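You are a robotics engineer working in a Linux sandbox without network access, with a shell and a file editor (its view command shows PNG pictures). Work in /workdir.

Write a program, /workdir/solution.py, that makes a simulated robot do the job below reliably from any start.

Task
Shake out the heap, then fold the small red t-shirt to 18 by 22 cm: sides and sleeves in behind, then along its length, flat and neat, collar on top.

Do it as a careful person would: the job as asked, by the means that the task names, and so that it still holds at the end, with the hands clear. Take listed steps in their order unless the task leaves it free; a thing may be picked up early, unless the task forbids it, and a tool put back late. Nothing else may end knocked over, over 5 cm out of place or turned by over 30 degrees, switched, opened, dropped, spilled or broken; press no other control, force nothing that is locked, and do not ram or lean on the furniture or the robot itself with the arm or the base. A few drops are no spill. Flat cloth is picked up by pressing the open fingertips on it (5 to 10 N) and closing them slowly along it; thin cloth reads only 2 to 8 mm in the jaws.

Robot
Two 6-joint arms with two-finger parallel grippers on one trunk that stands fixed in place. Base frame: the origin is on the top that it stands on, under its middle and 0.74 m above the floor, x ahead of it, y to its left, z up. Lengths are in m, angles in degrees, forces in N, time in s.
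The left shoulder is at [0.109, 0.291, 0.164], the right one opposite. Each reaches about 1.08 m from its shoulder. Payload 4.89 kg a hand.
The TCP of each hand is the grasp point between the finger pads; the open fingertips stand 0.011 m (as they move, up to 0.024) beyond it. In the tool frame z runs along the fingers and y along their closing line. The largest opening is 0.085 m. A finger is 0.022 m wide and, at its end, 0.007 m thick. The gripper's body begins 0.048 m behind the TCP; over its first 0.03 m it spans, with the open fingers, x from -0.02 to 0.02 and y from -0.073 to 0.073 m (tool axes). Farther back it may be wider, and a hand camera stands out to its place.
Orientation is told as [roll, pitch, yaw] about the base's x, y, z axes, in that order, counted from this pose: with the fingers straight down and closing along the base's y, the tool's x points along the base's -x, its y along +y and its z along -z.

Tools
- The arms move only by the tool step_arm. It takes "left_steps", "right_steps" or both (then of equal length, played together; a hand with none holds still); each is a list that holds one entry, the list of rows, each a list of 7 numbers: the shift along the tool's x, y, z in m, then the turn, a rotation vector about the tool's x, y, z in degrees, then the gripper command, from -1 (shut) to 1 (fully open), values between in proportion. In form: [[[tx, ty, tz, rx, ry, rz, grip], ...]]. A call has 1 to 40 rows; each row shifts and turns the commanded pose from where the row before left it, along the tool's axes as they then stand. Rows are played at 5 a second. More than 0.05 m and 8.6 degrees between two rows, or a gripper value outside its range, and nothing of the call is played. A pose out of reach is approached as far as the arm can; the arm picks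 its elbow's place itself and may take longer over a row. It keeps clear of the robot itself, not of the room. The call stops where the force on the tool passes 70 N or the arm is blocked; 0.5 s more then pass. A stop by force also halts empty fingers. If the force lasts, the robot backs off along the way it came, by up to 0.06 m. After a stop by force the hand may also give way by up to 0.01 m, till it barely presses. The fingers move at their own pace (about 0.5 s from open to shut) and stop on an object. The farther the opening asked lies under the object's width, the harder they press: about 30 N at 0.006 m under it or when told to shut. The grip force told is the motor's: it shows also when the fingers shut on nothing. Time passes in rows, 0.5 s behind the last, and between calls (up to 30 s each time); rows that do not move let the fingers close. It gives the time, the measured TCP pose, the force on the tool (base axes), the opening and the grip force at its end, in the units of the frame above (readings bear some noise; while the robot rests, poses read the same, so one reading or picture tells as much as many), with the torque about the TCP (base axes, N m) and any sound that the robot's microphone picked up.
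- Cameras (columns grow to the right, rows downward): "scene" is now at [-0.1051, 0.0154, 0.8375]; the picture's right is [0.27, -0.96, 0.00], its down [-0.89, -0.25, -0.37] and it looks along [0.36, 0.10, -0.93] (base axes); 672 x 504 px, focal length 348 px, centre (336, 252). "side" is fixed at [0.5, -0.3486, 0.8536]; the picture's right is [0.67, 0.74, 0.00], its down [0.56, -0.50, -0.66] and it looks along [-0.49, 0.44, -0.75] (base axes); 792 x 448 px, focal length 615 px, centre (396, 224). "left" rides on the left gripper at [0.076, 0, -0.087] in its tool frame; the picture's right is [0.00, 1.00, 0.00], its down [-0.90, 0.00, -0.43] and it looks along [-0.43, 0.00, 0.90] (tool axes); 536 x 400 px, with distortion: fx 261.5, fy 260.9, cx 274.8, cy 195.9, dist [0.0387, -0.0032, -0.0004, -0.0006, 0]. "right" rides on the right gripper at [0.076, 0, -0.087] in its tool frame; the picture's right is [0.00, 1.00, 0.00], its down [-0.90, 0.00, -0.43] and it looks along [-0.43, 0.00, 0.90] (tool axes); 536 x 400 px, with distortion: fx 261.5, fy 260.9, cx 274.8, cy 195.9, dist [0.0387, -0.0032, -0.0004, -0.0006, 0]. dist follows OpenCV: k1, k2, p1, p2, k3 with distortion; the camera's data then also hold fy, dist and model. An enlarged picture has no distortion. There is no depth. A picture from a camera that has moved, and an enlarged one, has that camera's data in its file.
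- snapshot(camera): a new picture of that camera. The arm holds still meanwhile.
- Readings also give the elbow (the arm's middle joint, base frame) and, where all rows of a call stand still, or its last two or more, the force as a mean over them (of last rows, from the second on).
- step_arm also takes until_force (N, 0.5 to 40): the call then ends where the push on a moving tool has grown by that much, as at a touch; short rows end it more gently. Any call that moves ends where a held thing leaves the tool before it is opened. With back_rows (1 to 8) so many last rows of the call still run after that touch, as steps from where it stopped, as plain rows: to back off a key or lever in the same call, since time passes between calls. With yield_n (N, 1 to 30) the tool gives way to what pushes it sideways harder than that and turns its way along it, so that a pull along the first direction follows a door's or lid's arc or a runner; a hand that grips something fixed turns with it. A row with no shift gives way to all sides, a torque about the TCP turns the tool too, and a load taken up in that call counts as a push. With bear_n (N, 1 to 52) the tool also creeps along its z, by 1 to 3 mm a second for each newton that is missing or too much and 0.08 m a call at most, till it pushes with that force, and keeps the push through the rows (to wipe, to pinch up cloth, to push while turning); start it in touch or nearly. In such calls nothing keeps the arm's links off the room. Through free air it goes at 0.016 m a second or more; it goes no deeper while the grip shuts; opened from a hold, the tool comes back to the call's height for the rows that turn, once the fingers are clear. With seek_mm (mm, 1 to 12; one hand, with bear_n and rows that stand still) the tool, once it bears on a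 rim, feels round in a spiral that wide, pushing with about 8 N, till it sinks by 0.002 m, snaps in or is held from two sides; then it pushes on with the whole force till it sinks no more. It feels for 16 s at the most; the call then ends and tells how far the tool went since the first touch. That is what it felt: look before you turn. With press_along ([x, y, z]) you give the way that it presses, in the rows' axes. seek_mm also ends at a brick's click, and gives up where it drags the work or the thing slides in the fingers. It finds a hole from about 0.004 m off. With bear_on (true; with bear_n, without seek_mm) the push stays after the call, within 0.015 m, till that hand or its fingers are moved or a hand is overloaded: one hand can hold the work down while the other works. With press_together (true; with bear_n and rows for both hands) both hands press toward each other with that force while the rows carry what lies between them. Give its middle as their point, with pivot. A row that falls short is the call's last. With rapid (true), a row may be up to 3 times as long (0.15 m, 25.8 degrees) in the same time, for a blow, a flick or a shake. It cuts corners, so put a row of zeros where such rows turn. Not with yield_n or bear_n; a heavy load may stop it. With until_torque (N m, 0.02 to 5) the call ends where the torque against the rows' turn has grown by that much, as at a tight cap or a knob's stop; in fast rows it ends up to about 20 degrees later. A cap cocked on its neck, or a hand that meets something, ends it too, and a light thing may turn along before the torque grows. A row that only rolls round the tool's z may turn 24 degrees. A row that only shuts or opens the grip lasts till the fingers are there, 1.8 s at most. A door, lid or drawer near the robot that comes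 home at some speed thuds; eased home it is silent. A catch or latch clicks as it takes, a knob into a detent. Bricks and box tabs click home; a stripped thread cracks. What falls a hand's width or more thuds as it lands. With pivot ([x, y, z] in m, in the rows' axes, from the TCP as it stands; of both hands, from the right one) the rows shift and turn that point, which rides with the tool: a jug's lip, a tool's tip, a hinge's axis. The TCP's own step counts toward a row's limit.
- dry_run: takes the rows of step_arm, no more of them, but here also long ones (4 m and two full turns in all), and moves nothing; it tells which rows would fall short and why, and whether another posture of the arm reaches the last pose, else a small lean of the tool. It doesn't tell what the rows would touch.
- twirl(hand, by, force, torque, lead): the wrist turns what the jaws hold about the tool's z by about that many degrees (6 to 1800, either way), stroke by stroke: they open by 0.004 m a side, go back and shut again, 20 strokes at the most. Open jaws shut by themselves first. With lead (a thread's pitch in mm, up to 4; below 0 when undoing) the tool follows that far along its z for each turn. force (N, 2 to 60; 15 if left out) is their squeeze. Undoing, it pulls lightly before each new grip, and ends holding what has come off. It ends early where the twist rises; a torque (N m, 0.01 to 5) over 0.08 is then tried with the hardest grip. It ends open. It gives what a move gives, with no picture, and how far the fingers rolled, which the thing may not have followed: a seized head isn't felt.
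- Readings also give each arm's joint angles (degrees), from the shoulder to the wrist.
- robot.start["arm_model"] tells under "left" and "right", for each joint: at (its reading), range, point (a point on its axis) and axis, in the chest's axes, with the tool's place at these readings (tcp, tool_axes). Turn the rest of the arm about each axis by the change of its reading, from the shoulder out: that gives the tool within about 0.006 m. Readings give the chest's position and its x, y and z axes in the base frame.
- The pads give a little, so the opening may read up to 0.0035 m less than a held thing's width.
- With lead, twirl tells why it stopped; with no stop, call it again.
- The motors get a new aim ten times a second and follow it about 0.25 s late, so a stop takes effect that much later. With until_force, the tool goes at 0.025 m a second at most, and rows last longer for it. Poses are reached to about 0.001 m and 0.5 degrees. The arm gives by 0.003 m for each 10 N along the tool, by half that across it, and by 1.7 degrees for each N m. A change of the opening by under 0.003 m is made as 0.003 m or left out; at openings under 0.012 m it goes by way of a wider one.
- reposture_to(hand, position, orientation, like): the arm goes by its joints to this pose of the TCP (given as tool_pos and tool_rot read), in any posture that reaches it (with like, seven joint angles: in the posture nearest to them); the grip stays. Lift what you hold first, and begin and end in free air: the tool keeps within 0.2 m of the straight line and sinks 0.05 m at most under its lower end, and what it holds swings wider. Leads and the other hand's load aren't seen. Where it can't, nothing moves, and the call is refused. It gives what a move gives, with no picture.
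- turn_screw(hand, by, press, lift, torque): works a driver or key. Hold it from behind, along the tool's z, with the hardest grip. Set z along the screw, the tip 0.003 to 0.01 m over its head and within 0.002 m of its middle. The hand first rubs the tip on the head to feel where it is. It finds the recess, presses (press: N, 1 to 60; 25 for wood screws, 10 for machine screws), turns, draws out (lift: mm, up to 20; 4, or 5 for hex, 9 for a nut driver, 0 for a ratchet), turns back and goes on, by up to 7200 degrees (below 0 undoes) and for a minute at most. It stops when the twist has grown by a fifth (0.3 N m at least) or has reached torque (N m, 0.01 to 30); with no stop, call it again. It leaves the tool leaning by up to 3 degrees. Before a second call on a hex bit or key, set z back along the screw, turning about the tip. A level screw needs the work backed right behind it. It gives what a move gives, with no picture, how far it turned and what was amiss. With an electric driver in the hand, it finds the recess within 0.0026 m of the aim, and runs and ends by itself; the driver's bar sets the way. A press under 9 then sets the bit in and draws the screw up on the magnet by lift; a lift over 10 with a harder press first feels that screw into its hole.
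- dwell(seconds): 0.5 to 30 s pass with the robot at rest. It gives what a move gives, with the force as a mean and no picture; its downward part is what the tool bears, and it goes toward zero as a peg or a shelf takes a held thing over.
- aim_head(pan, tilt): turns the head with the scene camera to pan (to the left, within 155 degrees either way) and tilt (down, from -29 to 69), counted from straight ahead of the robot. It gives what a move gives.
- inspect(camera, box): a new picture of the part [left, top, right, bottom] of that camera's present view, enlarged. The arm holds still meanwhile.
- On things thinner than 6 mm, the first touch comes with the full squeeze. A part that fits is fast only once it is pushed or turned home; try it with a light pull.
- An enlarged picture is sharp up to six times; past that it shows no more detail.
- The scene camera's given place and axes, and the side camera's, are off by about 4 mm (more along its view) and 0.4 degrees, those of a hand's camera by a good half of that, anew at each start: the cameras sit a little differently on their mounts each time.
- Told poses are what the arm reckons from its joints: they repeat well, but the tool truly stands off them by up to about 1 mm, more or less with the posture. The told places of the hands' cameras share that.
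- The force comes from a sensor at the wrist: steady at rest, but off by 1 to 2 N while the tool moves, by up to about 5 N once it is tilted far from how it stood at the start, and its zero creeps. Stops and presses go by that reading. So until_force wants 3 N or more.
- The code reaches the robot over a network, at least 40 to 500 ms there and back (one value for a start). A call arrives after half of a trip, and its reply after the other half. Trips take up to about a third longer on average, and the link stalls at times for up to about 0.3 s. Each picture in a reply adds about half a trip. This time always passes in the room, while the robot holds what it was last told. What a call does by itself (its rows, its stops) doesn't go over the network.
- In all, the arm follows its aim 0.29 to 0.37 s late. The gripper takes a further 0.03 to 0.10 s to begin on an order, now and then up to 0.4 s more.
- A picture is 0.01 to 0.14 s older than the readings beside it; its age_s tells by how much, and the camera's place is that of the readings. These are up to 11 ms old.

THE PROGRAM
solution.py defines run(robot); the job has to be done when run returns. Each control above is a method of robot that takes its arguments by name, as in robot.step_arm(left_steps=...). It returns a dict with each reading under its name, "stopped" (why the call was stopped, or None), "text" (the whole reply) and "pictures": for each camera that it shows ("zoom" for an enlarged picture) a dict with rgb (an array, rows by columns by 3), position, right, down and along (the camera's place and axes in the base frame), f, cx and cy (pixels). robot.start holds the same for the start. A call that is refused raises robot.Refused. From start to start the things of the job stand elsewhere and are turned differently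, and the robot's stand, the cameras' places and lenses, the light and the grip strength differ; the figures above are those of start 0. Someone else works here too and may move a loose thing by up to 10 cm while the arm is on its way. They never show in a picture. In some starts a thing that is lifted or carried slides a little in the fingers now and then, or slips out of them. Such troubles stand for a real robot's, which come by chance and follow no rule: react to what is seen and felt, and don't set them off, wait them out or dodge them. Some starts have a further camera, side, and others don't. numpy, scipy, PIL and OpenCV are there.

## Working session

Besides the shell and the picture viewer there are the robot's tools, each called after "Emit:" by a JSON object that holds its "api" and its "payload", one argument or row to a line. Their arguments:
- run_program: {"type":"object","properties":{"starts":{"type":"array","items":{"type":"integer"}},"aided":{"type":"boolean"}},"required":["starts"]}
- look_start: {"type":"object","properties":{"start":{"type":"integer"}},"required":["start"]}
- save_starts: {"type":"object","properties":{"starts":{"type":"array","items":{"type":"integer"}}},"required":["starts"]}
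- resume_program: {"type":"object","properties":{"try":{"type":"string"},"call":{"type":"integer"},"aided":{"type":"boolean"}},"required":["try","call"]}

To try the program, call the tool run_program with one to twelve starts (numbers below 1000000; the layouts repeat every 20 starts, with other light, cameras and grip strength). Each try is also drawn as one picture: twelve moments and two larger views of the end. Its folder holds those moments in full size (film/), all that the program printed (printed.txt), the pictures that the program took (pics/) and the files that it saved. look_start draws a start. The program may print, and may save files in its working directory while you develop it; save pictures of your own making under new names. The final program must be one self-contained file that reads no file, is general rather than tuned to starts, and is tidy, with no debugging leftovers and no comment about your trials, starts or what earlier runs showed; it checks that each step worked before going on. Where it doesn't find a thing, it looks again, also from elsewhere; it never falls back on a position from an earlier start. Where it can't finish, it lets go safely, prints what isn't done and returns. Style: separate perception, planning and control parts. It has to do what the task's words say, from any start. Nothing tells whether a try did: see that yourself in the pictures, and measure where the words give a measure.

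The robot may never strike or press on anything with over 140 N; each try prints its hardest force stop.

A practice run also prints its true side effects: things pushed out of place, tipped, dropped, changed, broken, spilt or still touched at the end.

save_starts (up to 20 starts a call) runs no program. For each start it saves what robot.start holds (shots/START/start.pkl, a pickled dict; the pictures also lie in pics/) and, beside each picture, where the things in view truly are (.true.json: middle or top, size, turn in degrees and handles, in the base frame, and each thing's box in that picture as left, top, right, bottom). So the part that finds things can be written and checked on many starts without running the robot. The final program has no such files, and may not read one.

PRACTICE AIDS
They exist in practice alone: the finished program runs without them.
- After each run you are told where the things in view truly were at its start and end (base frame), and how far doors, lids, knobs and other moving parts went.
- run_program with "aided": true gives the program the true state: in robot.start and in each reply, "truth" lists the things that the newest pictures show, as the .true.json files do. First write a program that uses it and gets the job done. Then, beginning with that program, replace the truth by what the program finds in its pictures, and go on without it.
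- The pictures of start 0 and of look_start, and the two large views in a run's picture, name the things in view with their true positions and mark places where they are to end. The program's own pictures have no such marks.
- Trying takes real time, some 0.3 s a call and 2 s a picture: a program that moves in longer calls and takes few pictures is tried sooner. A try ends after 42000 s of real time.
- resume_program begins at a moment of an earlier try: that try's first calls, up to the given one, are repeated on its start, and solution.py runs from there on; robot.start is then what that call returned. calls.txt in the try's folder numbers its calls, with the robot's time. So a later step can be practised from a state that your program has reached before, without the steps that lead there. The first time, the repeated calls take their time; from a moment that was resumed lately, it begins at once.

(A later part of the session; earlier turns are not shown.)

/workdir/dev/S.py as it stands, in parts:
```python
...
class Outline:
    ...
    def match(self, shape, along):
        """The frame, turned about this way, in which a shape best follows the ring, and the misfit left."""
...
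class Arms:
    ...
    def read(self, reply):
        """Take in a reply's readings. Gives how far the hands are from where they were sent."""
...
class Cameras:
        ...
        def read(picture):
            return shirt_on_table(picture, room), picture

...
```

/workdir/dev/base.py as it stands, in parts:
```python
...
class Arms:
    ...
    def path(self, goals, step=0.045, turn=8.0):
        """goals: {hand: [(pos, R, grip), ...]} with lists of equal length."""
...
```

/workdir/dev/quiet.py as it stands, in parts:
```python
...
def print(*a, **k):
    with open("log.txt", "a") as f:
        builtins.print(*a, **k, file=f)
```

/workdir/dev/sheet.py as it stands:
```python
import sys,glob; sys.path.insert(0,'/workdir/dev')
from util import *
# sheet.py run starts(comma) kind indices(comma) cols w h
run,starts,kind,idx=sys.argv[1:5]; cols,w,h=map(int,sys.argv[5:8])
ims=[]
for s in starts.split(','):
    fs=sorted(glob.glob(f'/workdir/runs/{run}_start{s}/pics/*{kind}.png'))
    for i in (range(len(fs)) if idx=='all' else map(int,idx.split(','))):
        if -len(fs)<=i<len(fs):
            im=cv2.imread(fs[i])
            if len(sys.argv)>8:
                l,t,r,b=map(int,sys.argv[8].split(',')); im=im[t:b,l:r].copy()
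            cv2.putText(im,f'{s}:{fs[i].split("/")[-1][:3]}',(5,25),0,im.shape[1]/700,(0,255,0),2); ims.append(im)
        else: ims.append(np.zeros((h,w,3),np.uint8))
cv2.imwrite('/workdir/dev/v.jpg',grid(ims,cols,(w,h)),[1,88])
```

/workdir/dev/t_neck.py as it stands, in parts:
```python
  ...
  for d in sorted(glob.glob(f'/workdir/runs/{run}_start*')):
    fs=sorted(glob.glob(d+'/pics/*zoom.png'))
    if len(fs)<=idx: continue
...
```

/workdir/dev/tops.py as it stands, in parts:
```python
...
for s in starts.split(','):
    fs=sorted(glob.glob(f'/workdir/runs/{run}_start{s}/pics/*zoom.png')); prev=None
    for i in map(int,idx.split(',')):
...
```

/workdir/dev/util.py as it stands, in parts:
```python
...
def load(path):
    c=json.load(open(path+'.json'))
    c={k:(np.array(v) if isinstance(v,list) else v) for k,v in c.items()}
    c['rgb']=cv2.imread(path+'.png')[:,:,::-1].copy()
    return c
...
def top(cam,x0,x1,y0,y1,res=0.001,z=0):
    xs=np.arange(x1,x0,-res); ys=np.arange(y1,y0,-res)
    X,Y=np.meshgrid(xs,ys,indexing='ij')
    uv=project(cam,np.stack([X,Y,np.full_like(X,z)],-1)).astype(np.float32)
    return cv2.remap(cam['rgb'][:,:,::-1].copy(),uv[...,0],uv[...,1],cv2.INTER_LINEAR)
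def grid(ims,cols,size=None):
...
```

View /workdir/dev/v.jpg

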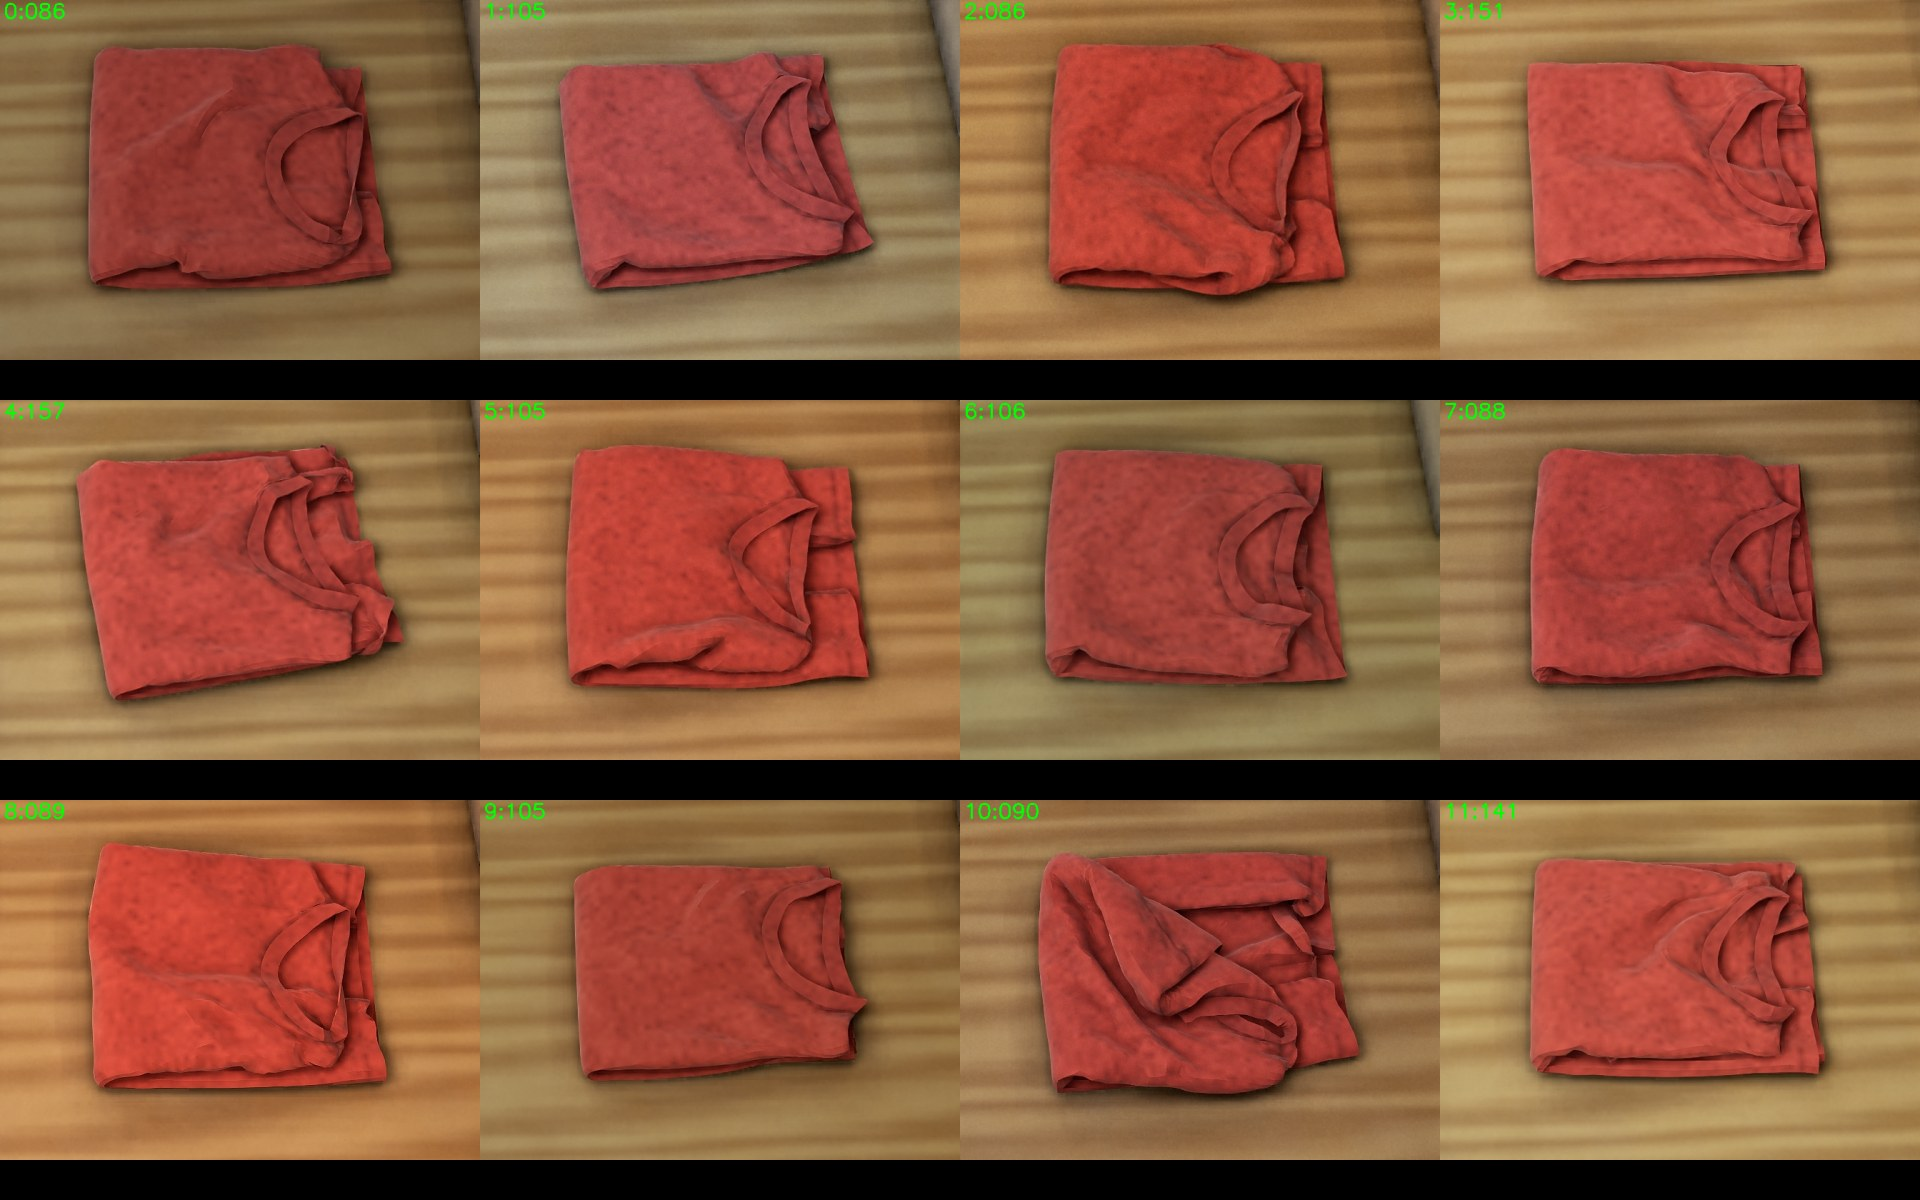

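```bash
cd /workdir; grep -v "^   TRUTH" runs/013_start10/log.txt | awk '/^look_for/{n++} n==2' | cut -c1-260; for i in 0 1 2 3 4 5 6 7 8 9 10 11; do f=runs/013_start$i/log.txt; grep "^variant\|^shirt hem open\|^look_for" $f | cut -c1-190; done
```

```text
look_for misfit 0.0046 moved [0.001 0.02 ] turn -4.1 edges [70, 78, 86, 94, 102] [88, 97, 99, 98, 97] along [-0.009 -0.001  0.429  0.436]
plan_pinch ([[0.2914, 0.2111], [0.4274, 0.2009]], [[0.0, -4.0, 0.0], [0.0, 5.0, 0.0]], 'end', [[0.293, -0.15, 0.02], [0.429, -0.138, 0.02]], [[-4.0, -10.0, 0.0], [3.0, 8.0, 0.0]], 'lean', np.float64(10.0)) cpu 0.7
#57 step_arm 16 {} real 16 clock 153.7 
      l [0.29, 0.2095, 0.1148] [3.3, -4.6, 0.5] F [0.7, -0.8, 0.6] w 0.0403 0.0
      r [0.4294, 0.2026, 0.114] [-2.5, 5.8, 0.4] F [0.1, -0.2, 0.1] w 0.0403 0.0
#58 snapshot  {'camera': 'left'} real 3 clock None 
#59 snapshot  {'camera': 'right'} real 3 clock None 
cloth_shift ([-0.008, -0.009], 0.964) cpu 0.0
#60 step_arm 3 {} real 18 clock 156.8 
      l [0.2819, 0.2013, 0.0506] [-0.2, -4.7, 0.4] F [-0.4, -1.5, 0.4] w 0.0403 0.0
      r [0.4225, 0.1918, 0.05] [-0.1, 5.3, 0.6] F [0.0, 0.3, 0.1] w 0.0403 0.0
#61 step_arm 6 {'until_force': 4} real 90 clock 159.2 stopped in row 6 (right hand): the force on the tool changed by as much as was asked; the commanded pose now lies on the row's line, as far along as the tool got
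      l [0.2816, 0.2019, 0.0258] [-0.1, -4.6, 0.3] F [0.6, -1.0, 1.1] w 0.0403 0.2
      r [0.4214, 0.1921, 0.0272] [-0.2, 5.2, 0.5] F [0.0, 0.0, 1.8] w 0.0409 0.3
#62 step_arm 6 {'bear_n': 6} real 480 clock 167.3 
      l [0.2819, 0.2019, 0.0268] [-0.1, -4.8, 0.4] F [0.7, 0.2, 6.3] w 0.0033 9.0
      r [0.4219, 0.1917, 0.0281] [0.0, 5.4, 0.5] F [-0.3, -1.0, 5.0] w 0.0007 1.4
#63 step_arm 20 {} real 157 clock 172.4 
      l [0.2814, -0.1567, 0.0448] [-3.8, -9.9, 0.3] F [0.2, 0.0, 0.7] w 0.0023 7.6
      r [0.4241, -0.1485, 0.0443] [2.9, 7.8, 0.2] F [0.0, 0.3, -0.5] w 0.0 0.1
#64 step_arm 2 {} real 44 clock 174.2 
      l [0.2814, -0.1565, 0.0447] [-3.8, -9.9, 0.3] F [0.1, -0.3, 0.2] w 0.0165 0.1
      r [0.424, -0.1484, 0.0443] [2.9, 7.7, 0.2] F [0.1, 0.7, -0.4] w 0.0158 0.0
#65 step_arm 5 {} real 59 clock 176.3 
      l [0.2808, -0.2204, 0.0447] [1.3, -10.5, 0.5] F [0.9, -0.5, 0.9] w 0.0314 0.0
      r [0.4253, -0.2069, 0.0444] [-1.2, 9.6, 0.2] F [0.1, 0.4, -0.2] w 0.0314 0.1
#66 step_arm 21 {} real 61 clock 181.6 
      l [0.4487, 0.4108, 0.2454] [0.0, 0.0, 0.3] F [0.8, -0.7, 0.5] w 0.0314 0.1
      r [0.4499, -0.2997, 0.2438] [-0.1, 0.2, 0.3] F [0.0, -0.5, 0.1] w 0.0314 0.0
#67 inspect  {'camera': 'scene', 'box': [179, 178, 458, 403]} real 3 clock None 
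variant 0 (0.4, 0.007, 0.04, 0, 0.03, (0, 0))
shirt hem open down smooth [ 0.317 -0.199] [0.007 1.   ] len 0.442 area 0.1455 [[0.345, 0.235], [0.355, -0.217]]
look_for misfit 0.0041 moved [-0.004  0.008] turn -1.7 edges [87, 91, 88, 88, 89] [157, 155, 158, 157, 214] along [-0.004 -0.001  0.435  0.442]
look_for misfit 0.0030 moved [-0.002 -0.011] turn 1.2 edges [83, 89, 90, 90, 91] [88, 93, 96, 96, 98] along [-0.007 -0.002  0.436  0.442]
look_for misfit 0.0082 moved [ 0.006 -0.003] turn -0.0 edges [89, 96, 100] [87, 102, 103] along [0.002 0.004 0.223 0.223]
variant 1 (0.55, 0.007, 0.04, 0, 0.03, (1, 0))
shirt hem open  smooth [ 0.361 -0.201] [0.01 1.  ] len 0.436 area 0.1386 [[0.34, 0.213], [0.322, -0.225]]
shirt hem open down smooth [ 0.359 -0.204] [-0.01  1.  ] len 0.434 area 0.1430 [[0.323, 0.243], [0.301, -0.225]]
look_for misfit 0.0036 moved [-0.003  0.001] turn -0.4 edges [88, 91, 89, 89, 90] [155, 158, 160, 203, 193] along [-0.004 -0.003  0.423  0.434]
look_for misfit 0.0049 moved [-0.002 -0.001] turn 0.3 edges [80, 85, 84, 84, 85] [88, 88, 88, 88, 89] along [-0.005 -0.002  0.424  0.434]
look_for misfit 0.0080 moved [-0.009 -0.004] turn 5.7 edges [82, 90, 91] [89, 90, 97] along [0.005 0.008 0.22  0.221]
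variant 2 (0.55, 0.01, 0.04, 0, 0.03, (1, 1))
shirt hem open down smooth [ 0.349 -0.198] [-0.011  1.   ] len 0.434 area 0.1393 [[0.338, 0.226], [0.311, -0.218]]
look_for misfit 0.0020 moved [-0.003  0.006] turn -0.7 edges [87, 91, 92, 93, 92] [159, 159, 157, 160, 200] along [-0.004 -0.003  0.427  0.435]
look_for misfit 0.0035 moved [-0.004 -0.008] turn 0.2 edges [91, 94, 94, 95, 97] [93, 95, 92, 92, 95] along [-0.005 -0.002  0.427  0.436]
look_for misfit 0.0093 moved [ 0.003 -0.001] turn -1.7 edges [96, 109, 105] [93, 108, 107] along [0.003 0.005 0.221 0.222]
variant 3 (0.4, 0.01, 0.04, 25, 0.03, (1, 0))
shirt hem open  smooth [ 0.372 -0.195] [0.033 0.999] len 0.436 area 0.1447 [[0.318, 0.236], [0.33, -0.239]]
shirt hem open down  [ 0.363 -0.189] [-0.046  0.999] len 0.440 area 0.1448 [[0.346, 0.192], [0.317, -0.226]]
shirt hem open down  [ 0.386 -0.184] [-0.073  0.997] len 0.441 area 0.1418 [[0.344, 0.197], [0.303, -0.211]]
shirt hem open down  [ 0.379 -0.186] [-0.046  0.999] len 0.440 area 0.1418 [[0.347, 0.195], [0.313, -0.206]]
look_for misfit 0.0029 moved [-0.001  0.004] turn -0.7 edges [88, 90, 89, 90, 89] [155, 154, 157, 191, 197] along [-0.003 -0.002  0.428  0.439]
look_for misfit 0.0052 moved [-0.001  0.003] turn -0.5 edges [78, 83, 85, 87, 88] [78, 91, 91, 93, 92] along [-0.007 -0.004  0.428  0.437]
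look_for misfit 0.0043 moved [ 0.01  -0.001] turn 0.3 edges [85, 87, 88, 89, 89] [89, 96, 94, 92, 92] along [-0.     0.001  0.425  0.435]
look_for misfit 0.0056 moved [-0.    -0.001] turn -0.3 edges [87, 90, 90] [90, 96, 95] along [0.008 0.009 0.227 0.228]
variant 4 (0.65, 0.007, 0.04, 25, 0.03, (1, 1))
shirt hem open  smooth [ 0.345 -0.207] [0.031 1.   ] len 0.429 area 0.1387 [[0.284, 0.209], [0.305, -0.219]]
shirt hem open down  [ 0.337 -0.209] [-0.002  1.   ] len 0.435 area 0.1381 [[0.283, 0.197], [0.328, -0.23]]
shirt hem open down  [ 0.341 -0.193] [-0.012  1.   ] len 0.429 area 0.1378 [[0.346, 0.19], [0.3, -0.226]]
shirt hem open down  [ 0.346 -0.194] [-0.044  0.999] len 0.423 area 0.1368 [[0.341, 0.192], [0.295, -0.228]]
look_for misfit 0.0072 moved [-0.006 -0.004] turn 1.3 edges [74, 84, 90, 91, 90] [148, 150, 154, 200, 187] along [-0.013 -0.007  0.415  0.426]
look_for misfit 0.0045 moved [-0.001  0.01 ] turn -2.7 edges [67, 80, 88, 90, 92] [79, 90, 96, 94, 92] along [-0.009 -0.007  0.413  0.421]
look_for misfit 0.0089 moved [-0.01  -0.008] turn 7.1 edges [85, 90, 93] [94, 102, 101] along [-0.001  0.001  0.221  0.223]
variant 5 (0.4, 0.005, 0.04, 0, 0.045, (1, 1))
shirt hem open  smooth [ 0.336 -0.203] [0.048 0.999] len 0.432 area 0.1412 [[0.313, 0.227], [0.32, -0.236]]
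shirt hem open down smooth [ 0.339 -0.202] [-0.019  1.   ] len 0.436 area 0.1434 [[0.334, 0.236], [0.326, -0.207]]
look_for misfit 0.0031 moved [-0.003  0.008] turn -1.1 edges [86, 87, 91, 90, 90] [156, 157, 158, 198, 202] along [-0.004 -0.002  0.426  0.437]
look_for misfit 0.0017 moved [-0.004 -0.008] turn 0.4 edges [84, 88, 91, 92, 91] [90, 92, 94, 94, 96] along [-0.006 -0.001  0.427  0.437]
look_for misfit 0.0078 moved [0.01  0.004] turn -2.5 edges [88, 99, 99] [91, 103, 108] along [0.002 0.004 0.227 0.228]
variant 6 (0.55, 0.005, 0.04, 0, 0.045, (1, 0))
shirt hem open  smooth [ 0.304 -0.214] [-0.012  1.   ] len 0.429 area 0.1410 [[0.311, 0.228], [0.323, -0.238]]
shirt hem open down smooth [ 0.307 -0.206] [0.001 1.   ] len 0.435 area 0.1426 [[0.315, 0.237], [0.298, -0.224]]
look_for misfit 0.0044 moved [-0.003 -0.   ] turn -0.1 edges [86, 88, 89, 88, 87] [153, 155, 155, 203, 193] along [-0.004 -0.002  0.424  0.434]
look_for misfit 0.0038 moved [-0.003  0.009] turn -2.4 edges [81, 84, 84, 87, 90] [81, 90, 94, 95, 96] along [-0.004 -0.002  0.424  0.432]
look_for misfit 0.0075 moved [ 0.003 -0.001] turn 0.3 edges [88, 93, 93] [93, 99, 102] along [0.003 0.005 0.225 0.225]
variant 7 (0.4, 0.007, 0.055, 0, 0.015, (1, 0))
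shirt hem open down smooth [ 0.36  -0.209] [0.004 1.   ] len 0.440 area 0.1440 [[0.331, 0.241], [0.32, -0.206]]
look_for misfit 0.0029 moved [-0.004  0.004] turn -0.8 edges [88, 89, 90, 91, 90] [161, 159, 157, 153, 198] along [-0.004 -0.001  0.432  0.441]
look_for misfit 0.0028 moved [-0.003 -0.009] turn 0.8 edges [85, 89, 90, 92, 91] [93, 90, 90, 89, 94] along [-0.006 -0.001  0.432  0.441]
look_for misfit 0.0093 moved [ 0.006 -0.004] turn -1.5 edges [90, 95, 100] [91, 100, 100] along [0.008 0.009 0.22  0.221]
variant 8 (0.55, 0.007, 0.055, 25, 0.015, (0, 0))
shirt hem open down smooth [ 0.299 -0.211] [0.008 1.   ] len 0.438 area 0.1389 [[0.293, 0.211], [0.298, -0.212]]
look_for misfit 0.0044 moved [-0.003  0.005] turn -0.6 edges [83, 88, 89, 91, 92] [156, 155, 154, 170, 187] along [-0.005 -0.002  0.427  0.436]
look_for misfit 0.0041 moved [-0.003 -0.01 ] turn 0.6 edges [87, 92, 93, 94, 97] [95, 97, 98, 102, 97] along [-0.006 -0.001  0.428  0.436]
look_for misfit 0.0067 moved [ 0.007 -0.   ] turn -1.8 edges [90, 96, 99] [96, 100, 106] along [0.002 0.007 0.226 0.227]
variant 9 (0.65, 0.007, 0.03, 0, 0.03, (0, 0))
shirt hem open  smooth [ 0.341 -0.201] [0.045 0.999] len 0.438 area 0.1339 [[0.276, 0.204], [0.331, -0.206]]
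shirt hem open down smooth [ 0.345 -0.195] [0.002 1.   ] len 0.441 area 0.1447 [[0.316, 0.224], [0.318, -0.212]]
look_for misfit 0.0022 moved [-0.004  0.01 ] turn -1.2 edges [87, 91, 94, 92, 91] [157, 160, 161, 201, 210] along [-0.003 -0.002  0.43   0.441]
look_for misfit 0.0047 moved [-0.003 -0.012] turn 4.2 edges [81, 85, 88, 88, 87] [84, 88, 87, 88, 84] along [-0.005 -0.001  0.431  0.442]
look_for misfit 0.0081 moved [ 0.003 -0.002] turn -0.0 edges [83, 86, 91] [85, 88, 92] along [0.005 0.009 0.22  0.221]
variant 10 (0.4, 0.005, 0.03, 25, 0.045, (1, 0.5))
shirt hem open down smooth [ 0.364 -0.204] [-0.031  1.   ] len 0.438 area 0.1451 [[0.35, 0.224], [0.34, -0.234]]
look_for misfit 0.0101 moved [-0.006 -0.012] turn 2.6 edges [65, 79, 87, 95, 95] [146, 149, 151, 197, 230] along [-0.008 -0.005  0.43   0.441]
look_for misfit 0.0046 moved [0.001 0.02 ] turn -4.1 edges [70, 78, 86, 94, 102] [88, 97, 99, 98, 97] along [-0.009 -0.001  0.429  0.436]
look_for misfit 0.0088 moved [ 0.005 -0.012] turn 3.8 edges [80, 100, 90] [101, 107, 108] along [-0.003  0.002  0.232  0.233]
variant 11 (0.55, 0.007, 0.04, 0, 0.015, (1, 0.5))
shirt hem open   [ 0.336 -0.2  ] [0.011 1.   ] len 0.428 area 0.1297 [[0.348, 0.187], [0.325, -0.218]]
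shirt hem open down  [ 0.33  -0.188] [0.013 1.   ] len 0.438 area 0.1386 [[0.36, 0.178], [0.306, -0.223]]
shirt hem open down  [ 0.323 -0.189] [-0.  1.] len 0.437 area 0.1422 [[0.357, 0.187], [0.327, -0.205]]
shirt hem open down  [ 0.33  -0.178] [-0.003  1.   ] len 0.430 area 0.1389 [[0.355, 0.194], [0.326, -0.196]]
look_for misfit 0.0044 moved [-0.006  0.008] turn -0.5 edges [89, 91, 90, 89, 90] [154, 154, 155, 189, 197] along [-0.008 -0.006  0.424  0.433]
look_for misfit 0.0039 moved [-0.002 -0.011] turn 1.5 edges [87, 89, 87, 85, 85] [91, 90, 90, 87, 86] along [-0.008 -0.004  0.425  0.434]
look_for misfit 0.0066 moved [0.007 0.002] turn -1.5 edges [88, 91, 90] [92, 91, 93] along [0.002 0.005 0.218 0.219]
```

```bash
cd /workdir; python3 dev/tops.py 013 0,1,2,3,4,5,6,7,8,9,10,11 -5 4 0.0011 "(0.19,0.5,-0.24,0.29)"
```

```text
(no output)
```

View /workdir/dev/v.jpg

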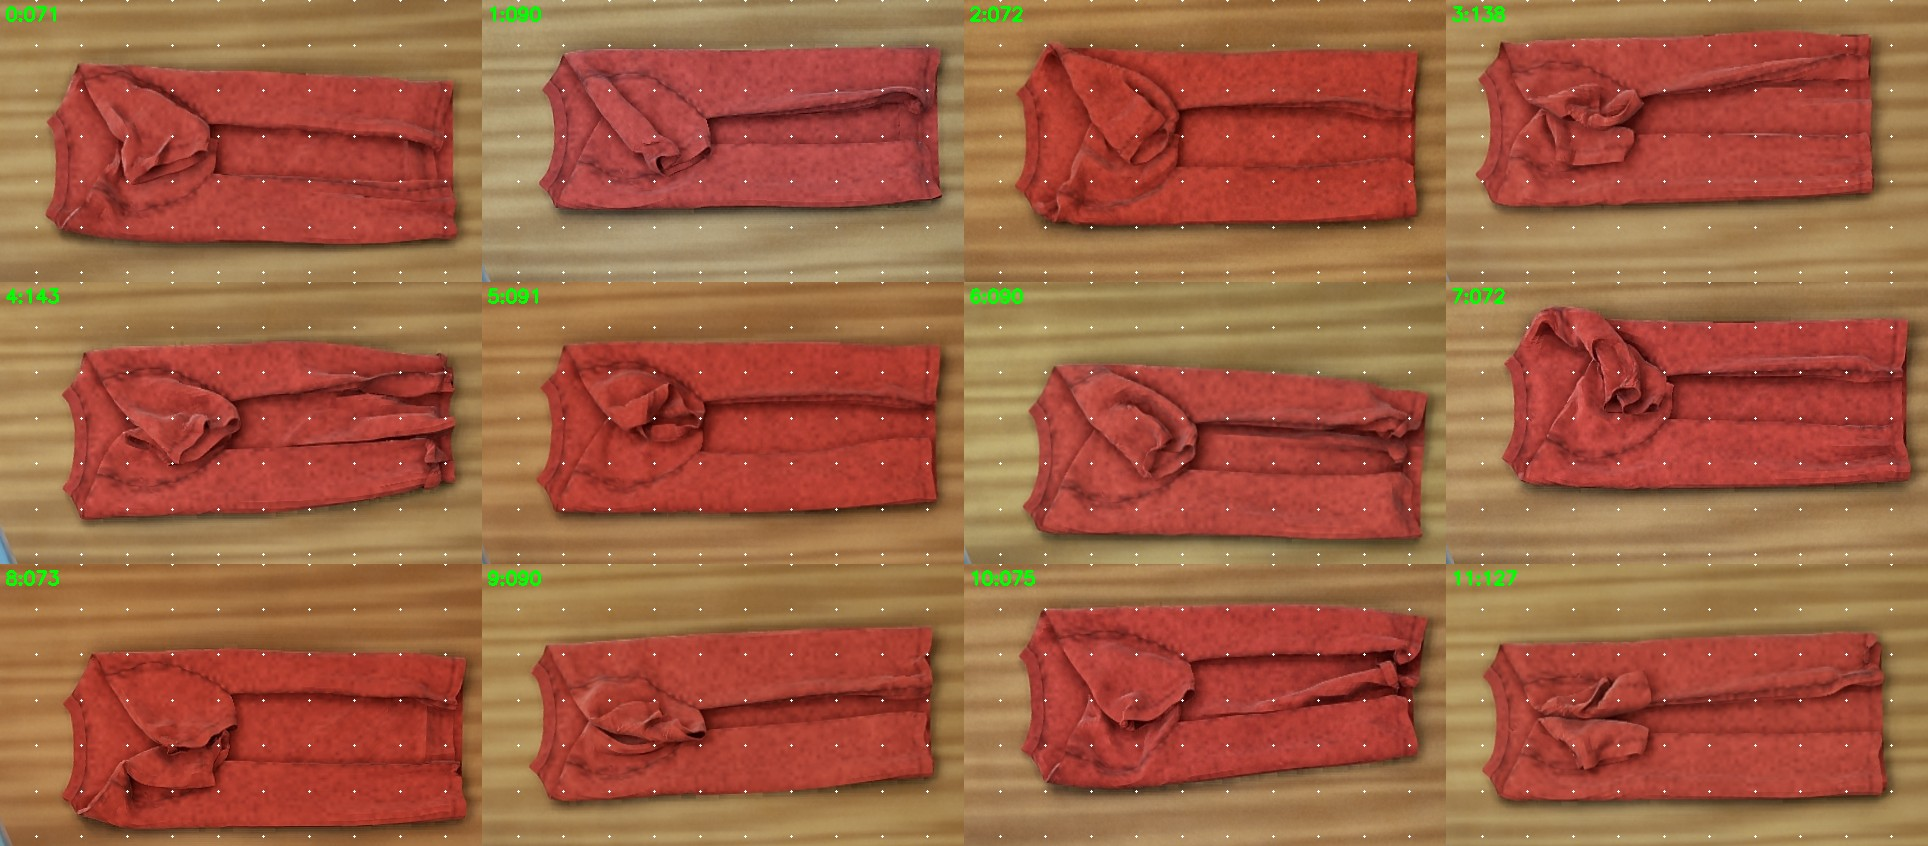

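```bash
cd /workdir; cat > dev/stage.py <<'E'
import sys,glob,re; sys.path.insert(0,'/workdir/dev')
from util import *
# stage.py run starts pattern idx cols res box : top views of the looks whose log line matches the pattern
run,starts,pat,idx,cols=sys.argv[1:6]; res=float(sys.argv[6]); box=eval(sys.argv[7]); ims=[]
for s in starts.split(','):
    d=f'/workdir/runs/{run}_start{s}'; fs=sorted(glob.glob(d+'/pics/*zoom.png')); n=-1; hits=[]
    for l in open(d+'/log.txt'):
        if re.match(r'#\d+ inspect',l): n+=1
        if re.match(pat,l): hits.append(n)
    for i in (range(len(hits)) if idx=='all' else map(int,idx.split(','))):
        if not -len(hits)<=i<len(hits): ims.append(np.zeros((10,10,3),np.uint8)); continue
        f=fs[hits[i]]; im=top(load(f[:-4]),*box,res,0.004)
        g=im.astype(float); m=((g[...,1]<0.56*g[...,2])&(g[...,1]-g[...,0]<0.27*(g[...,2]-g[...,0]))&(g[...,2]>35))
        im=np.clip(im*(180/np.median(g[...,2][m])),0,255).astype(np.uint8)
        for x in np.arange(0.1,0.65,0.05):
            for y in np.arange(-0.25,0.4,0.05): cv2.circle(im,(int((box[3]-y)/res),int((box[1]-x)/res)),1,(255,255,255),-1)
        cv2.putText(im,f'{s}:{f.split("/")[-1][:3]}',(5,20),0,0.6,(0,255,0),2); ims.append(im)
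h,w=max(i.shape[0] for i in ims),max(i.shape[1] for i in ims)
cv2.imwrite('/workdir/dev/v.jpg',grid(ims,int(cols),(w,h)),[1,90])
E
python3 dev/stage.py 013 0,1,2,3,4,5,6,7,8,9,10,11 "shirt hem open" all 7 0.0019 "(0.07,0.62,-0.24,0.28)"
```

```text
(no output)
```

View /workdir/dev/v.jpg

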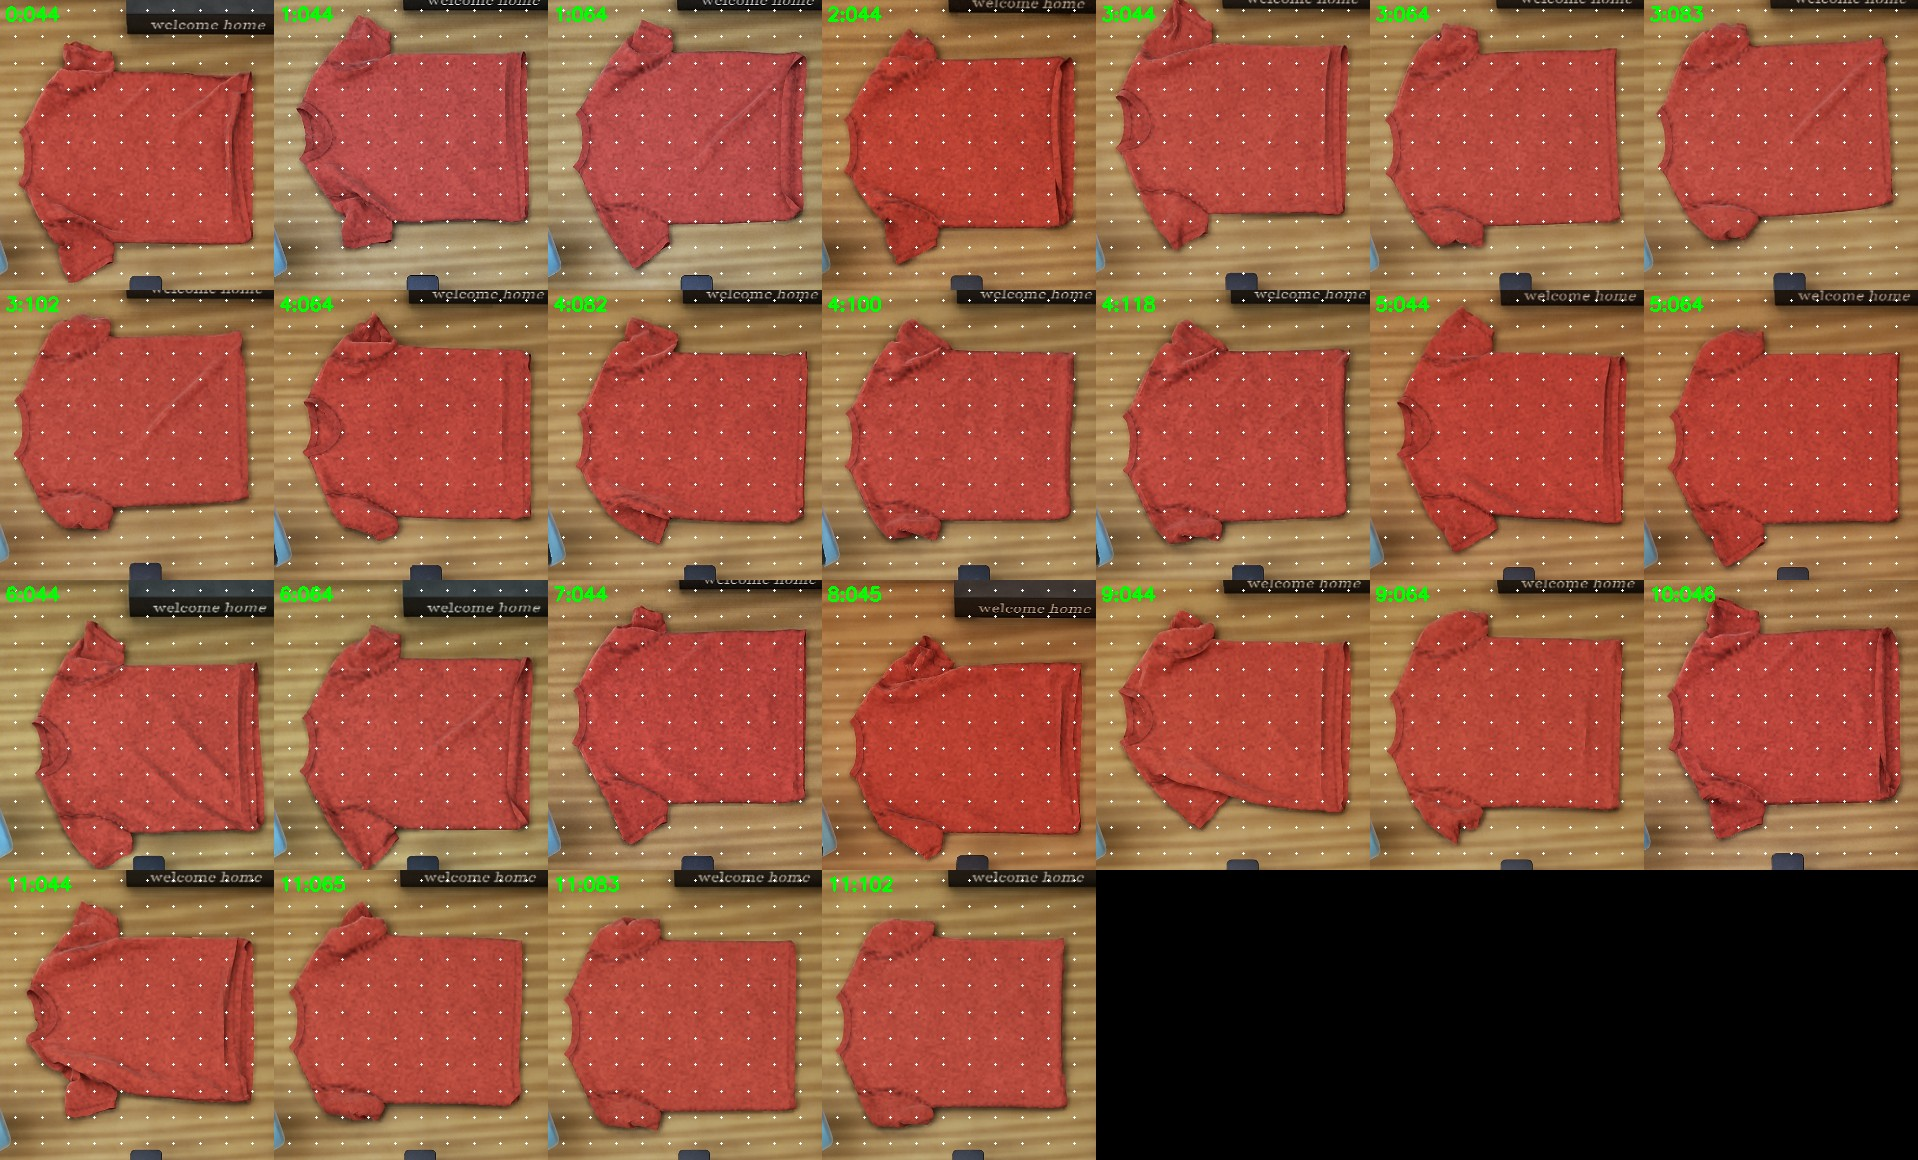

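```bash
cd /workdir; cat > dev/sizes.py <<'E'
import sys,glob,ast,numpy as np,cv2
for d in sorted(glob.glob(f'/workdir/runs/{sys.argv[1]}_start*'),key=lambda d:int(d.split('start')[-1])):
    L=open(d+'/log.txt').read().split('\n'); T=[ast.literal_eval(l[9:]) for l in L if l.startswith('   TRUTH')]; t=T[-1]; c=np.array(t['corners'])[:,:2]
    e=np.linalg.norm(c-np.roll(c,1,0),axis=1); u=np.abs((c-np.roll(c,1,0))[:,0])>0.1
    print(d.split('start')[-1],'widths',e[u].round(3),'lengths',e[~u].round(3),'rect',np.sort(cv2.minAreaRect(c.astype(np.float32))[1]).round(3),'top',t['top_z'],'open',t['lies_open'],'cz',t['centre'][2],'neck z',t['neck'][2],[l[12:36] for l in L if l.startswith('packet')][-1:])
E
python3 dev/sizes.py 013; python3 dev/sheet.py 013 0,1,2,3,4,5,6,7,8,9,10,11 left -1 4 480 360
```

```text
0 widths [0.171 0.185] lengths [0.21  0.209] rect [0.185 0.21 ] top 0.043 open 0.28 cz 0.014 neck z 0.024 ['[0.2054, 0.2192, 0.9559]']
1 widths [0.166 0.175] lengths [0.209 0.212] rect [0.175 0.212] top 0.037 open 0.26 cz 0.014 neck z 0.021 ['[0.1918, 0.2167, 0.9331]']
2 widths [0.183 0.187] lengths [0.216 0.209] rect [0.187 0.216] top 0.047 open 0.29 cz 0.015 neck z 0.011 ['[0.2188, 0.2166, 0.9429]']
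3 widths [0.17  0.177] lengths [0.21  0.214] rect [0.177 0.214] top 0.037 open 0.27 cz 0.014 neck z 0.009 ['[0.1882, 0.2199, 0.9692]']
4 widths [0.172 0.188] lengths [0.219 0.208] rect [0.188 0.219] top 0.039 open 0.29 cz 0.014 neck z 0.017 ['[0.2007, 0.2224, 0.9256]']
5 widths [0.179 0.188] lengths [0.217 0.214] rect [0.188 0.217] top 0.044 open 0.28 cz 0.014 neck z 0.01 ['[0.2092, 0.2243, 0.9427]']
6 widths [0.175 0.188] lengths [0.214 0.213] rect [0.188 0.214] top 0.039 open 0.28 cz 0.014 neck z 0.014 ['[0.1974, 0.2207, 0.9612]']
7 widths [0.177 0.178] lengths [0.205 0.203] rect [0.178 0.208] top 0.048 open 0.27 cz 0.015 neck z 0.01 ['[0.204, 0.2122, 0.9531] ']
8 widths [0.177 0.185] lengths [0.212 0.209] rect [0.185 0.212] top 0.047 open 0.29 cz 0.015 neck z 0.028 ['[0.2082, 0.2221, 0.9311]']
9 widths [0.163 0.165] lengths [0.198 0.205] rect [0.165 0.206] top 0.037 open 0.24 cz 0.014 neck z 0.017 ['[0.1847, 0.2163, 0.9251]']
10 widths [0.172 0.186] lengths [0.221 0.221] rect [0.186 0.227] top 0.052 open 0.31 cz 0.015 neck z 0.015 ['[0.2079, 0.2351, 0.9189]']
11 widths [0.184 0.18 ] lengths [0.202 0.204] rect [0.184 0.204] top 0.042 open 0.27 cz 0.015 neck z 0.006 ['[0.1867, 0.216, 0.9656] ']
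```

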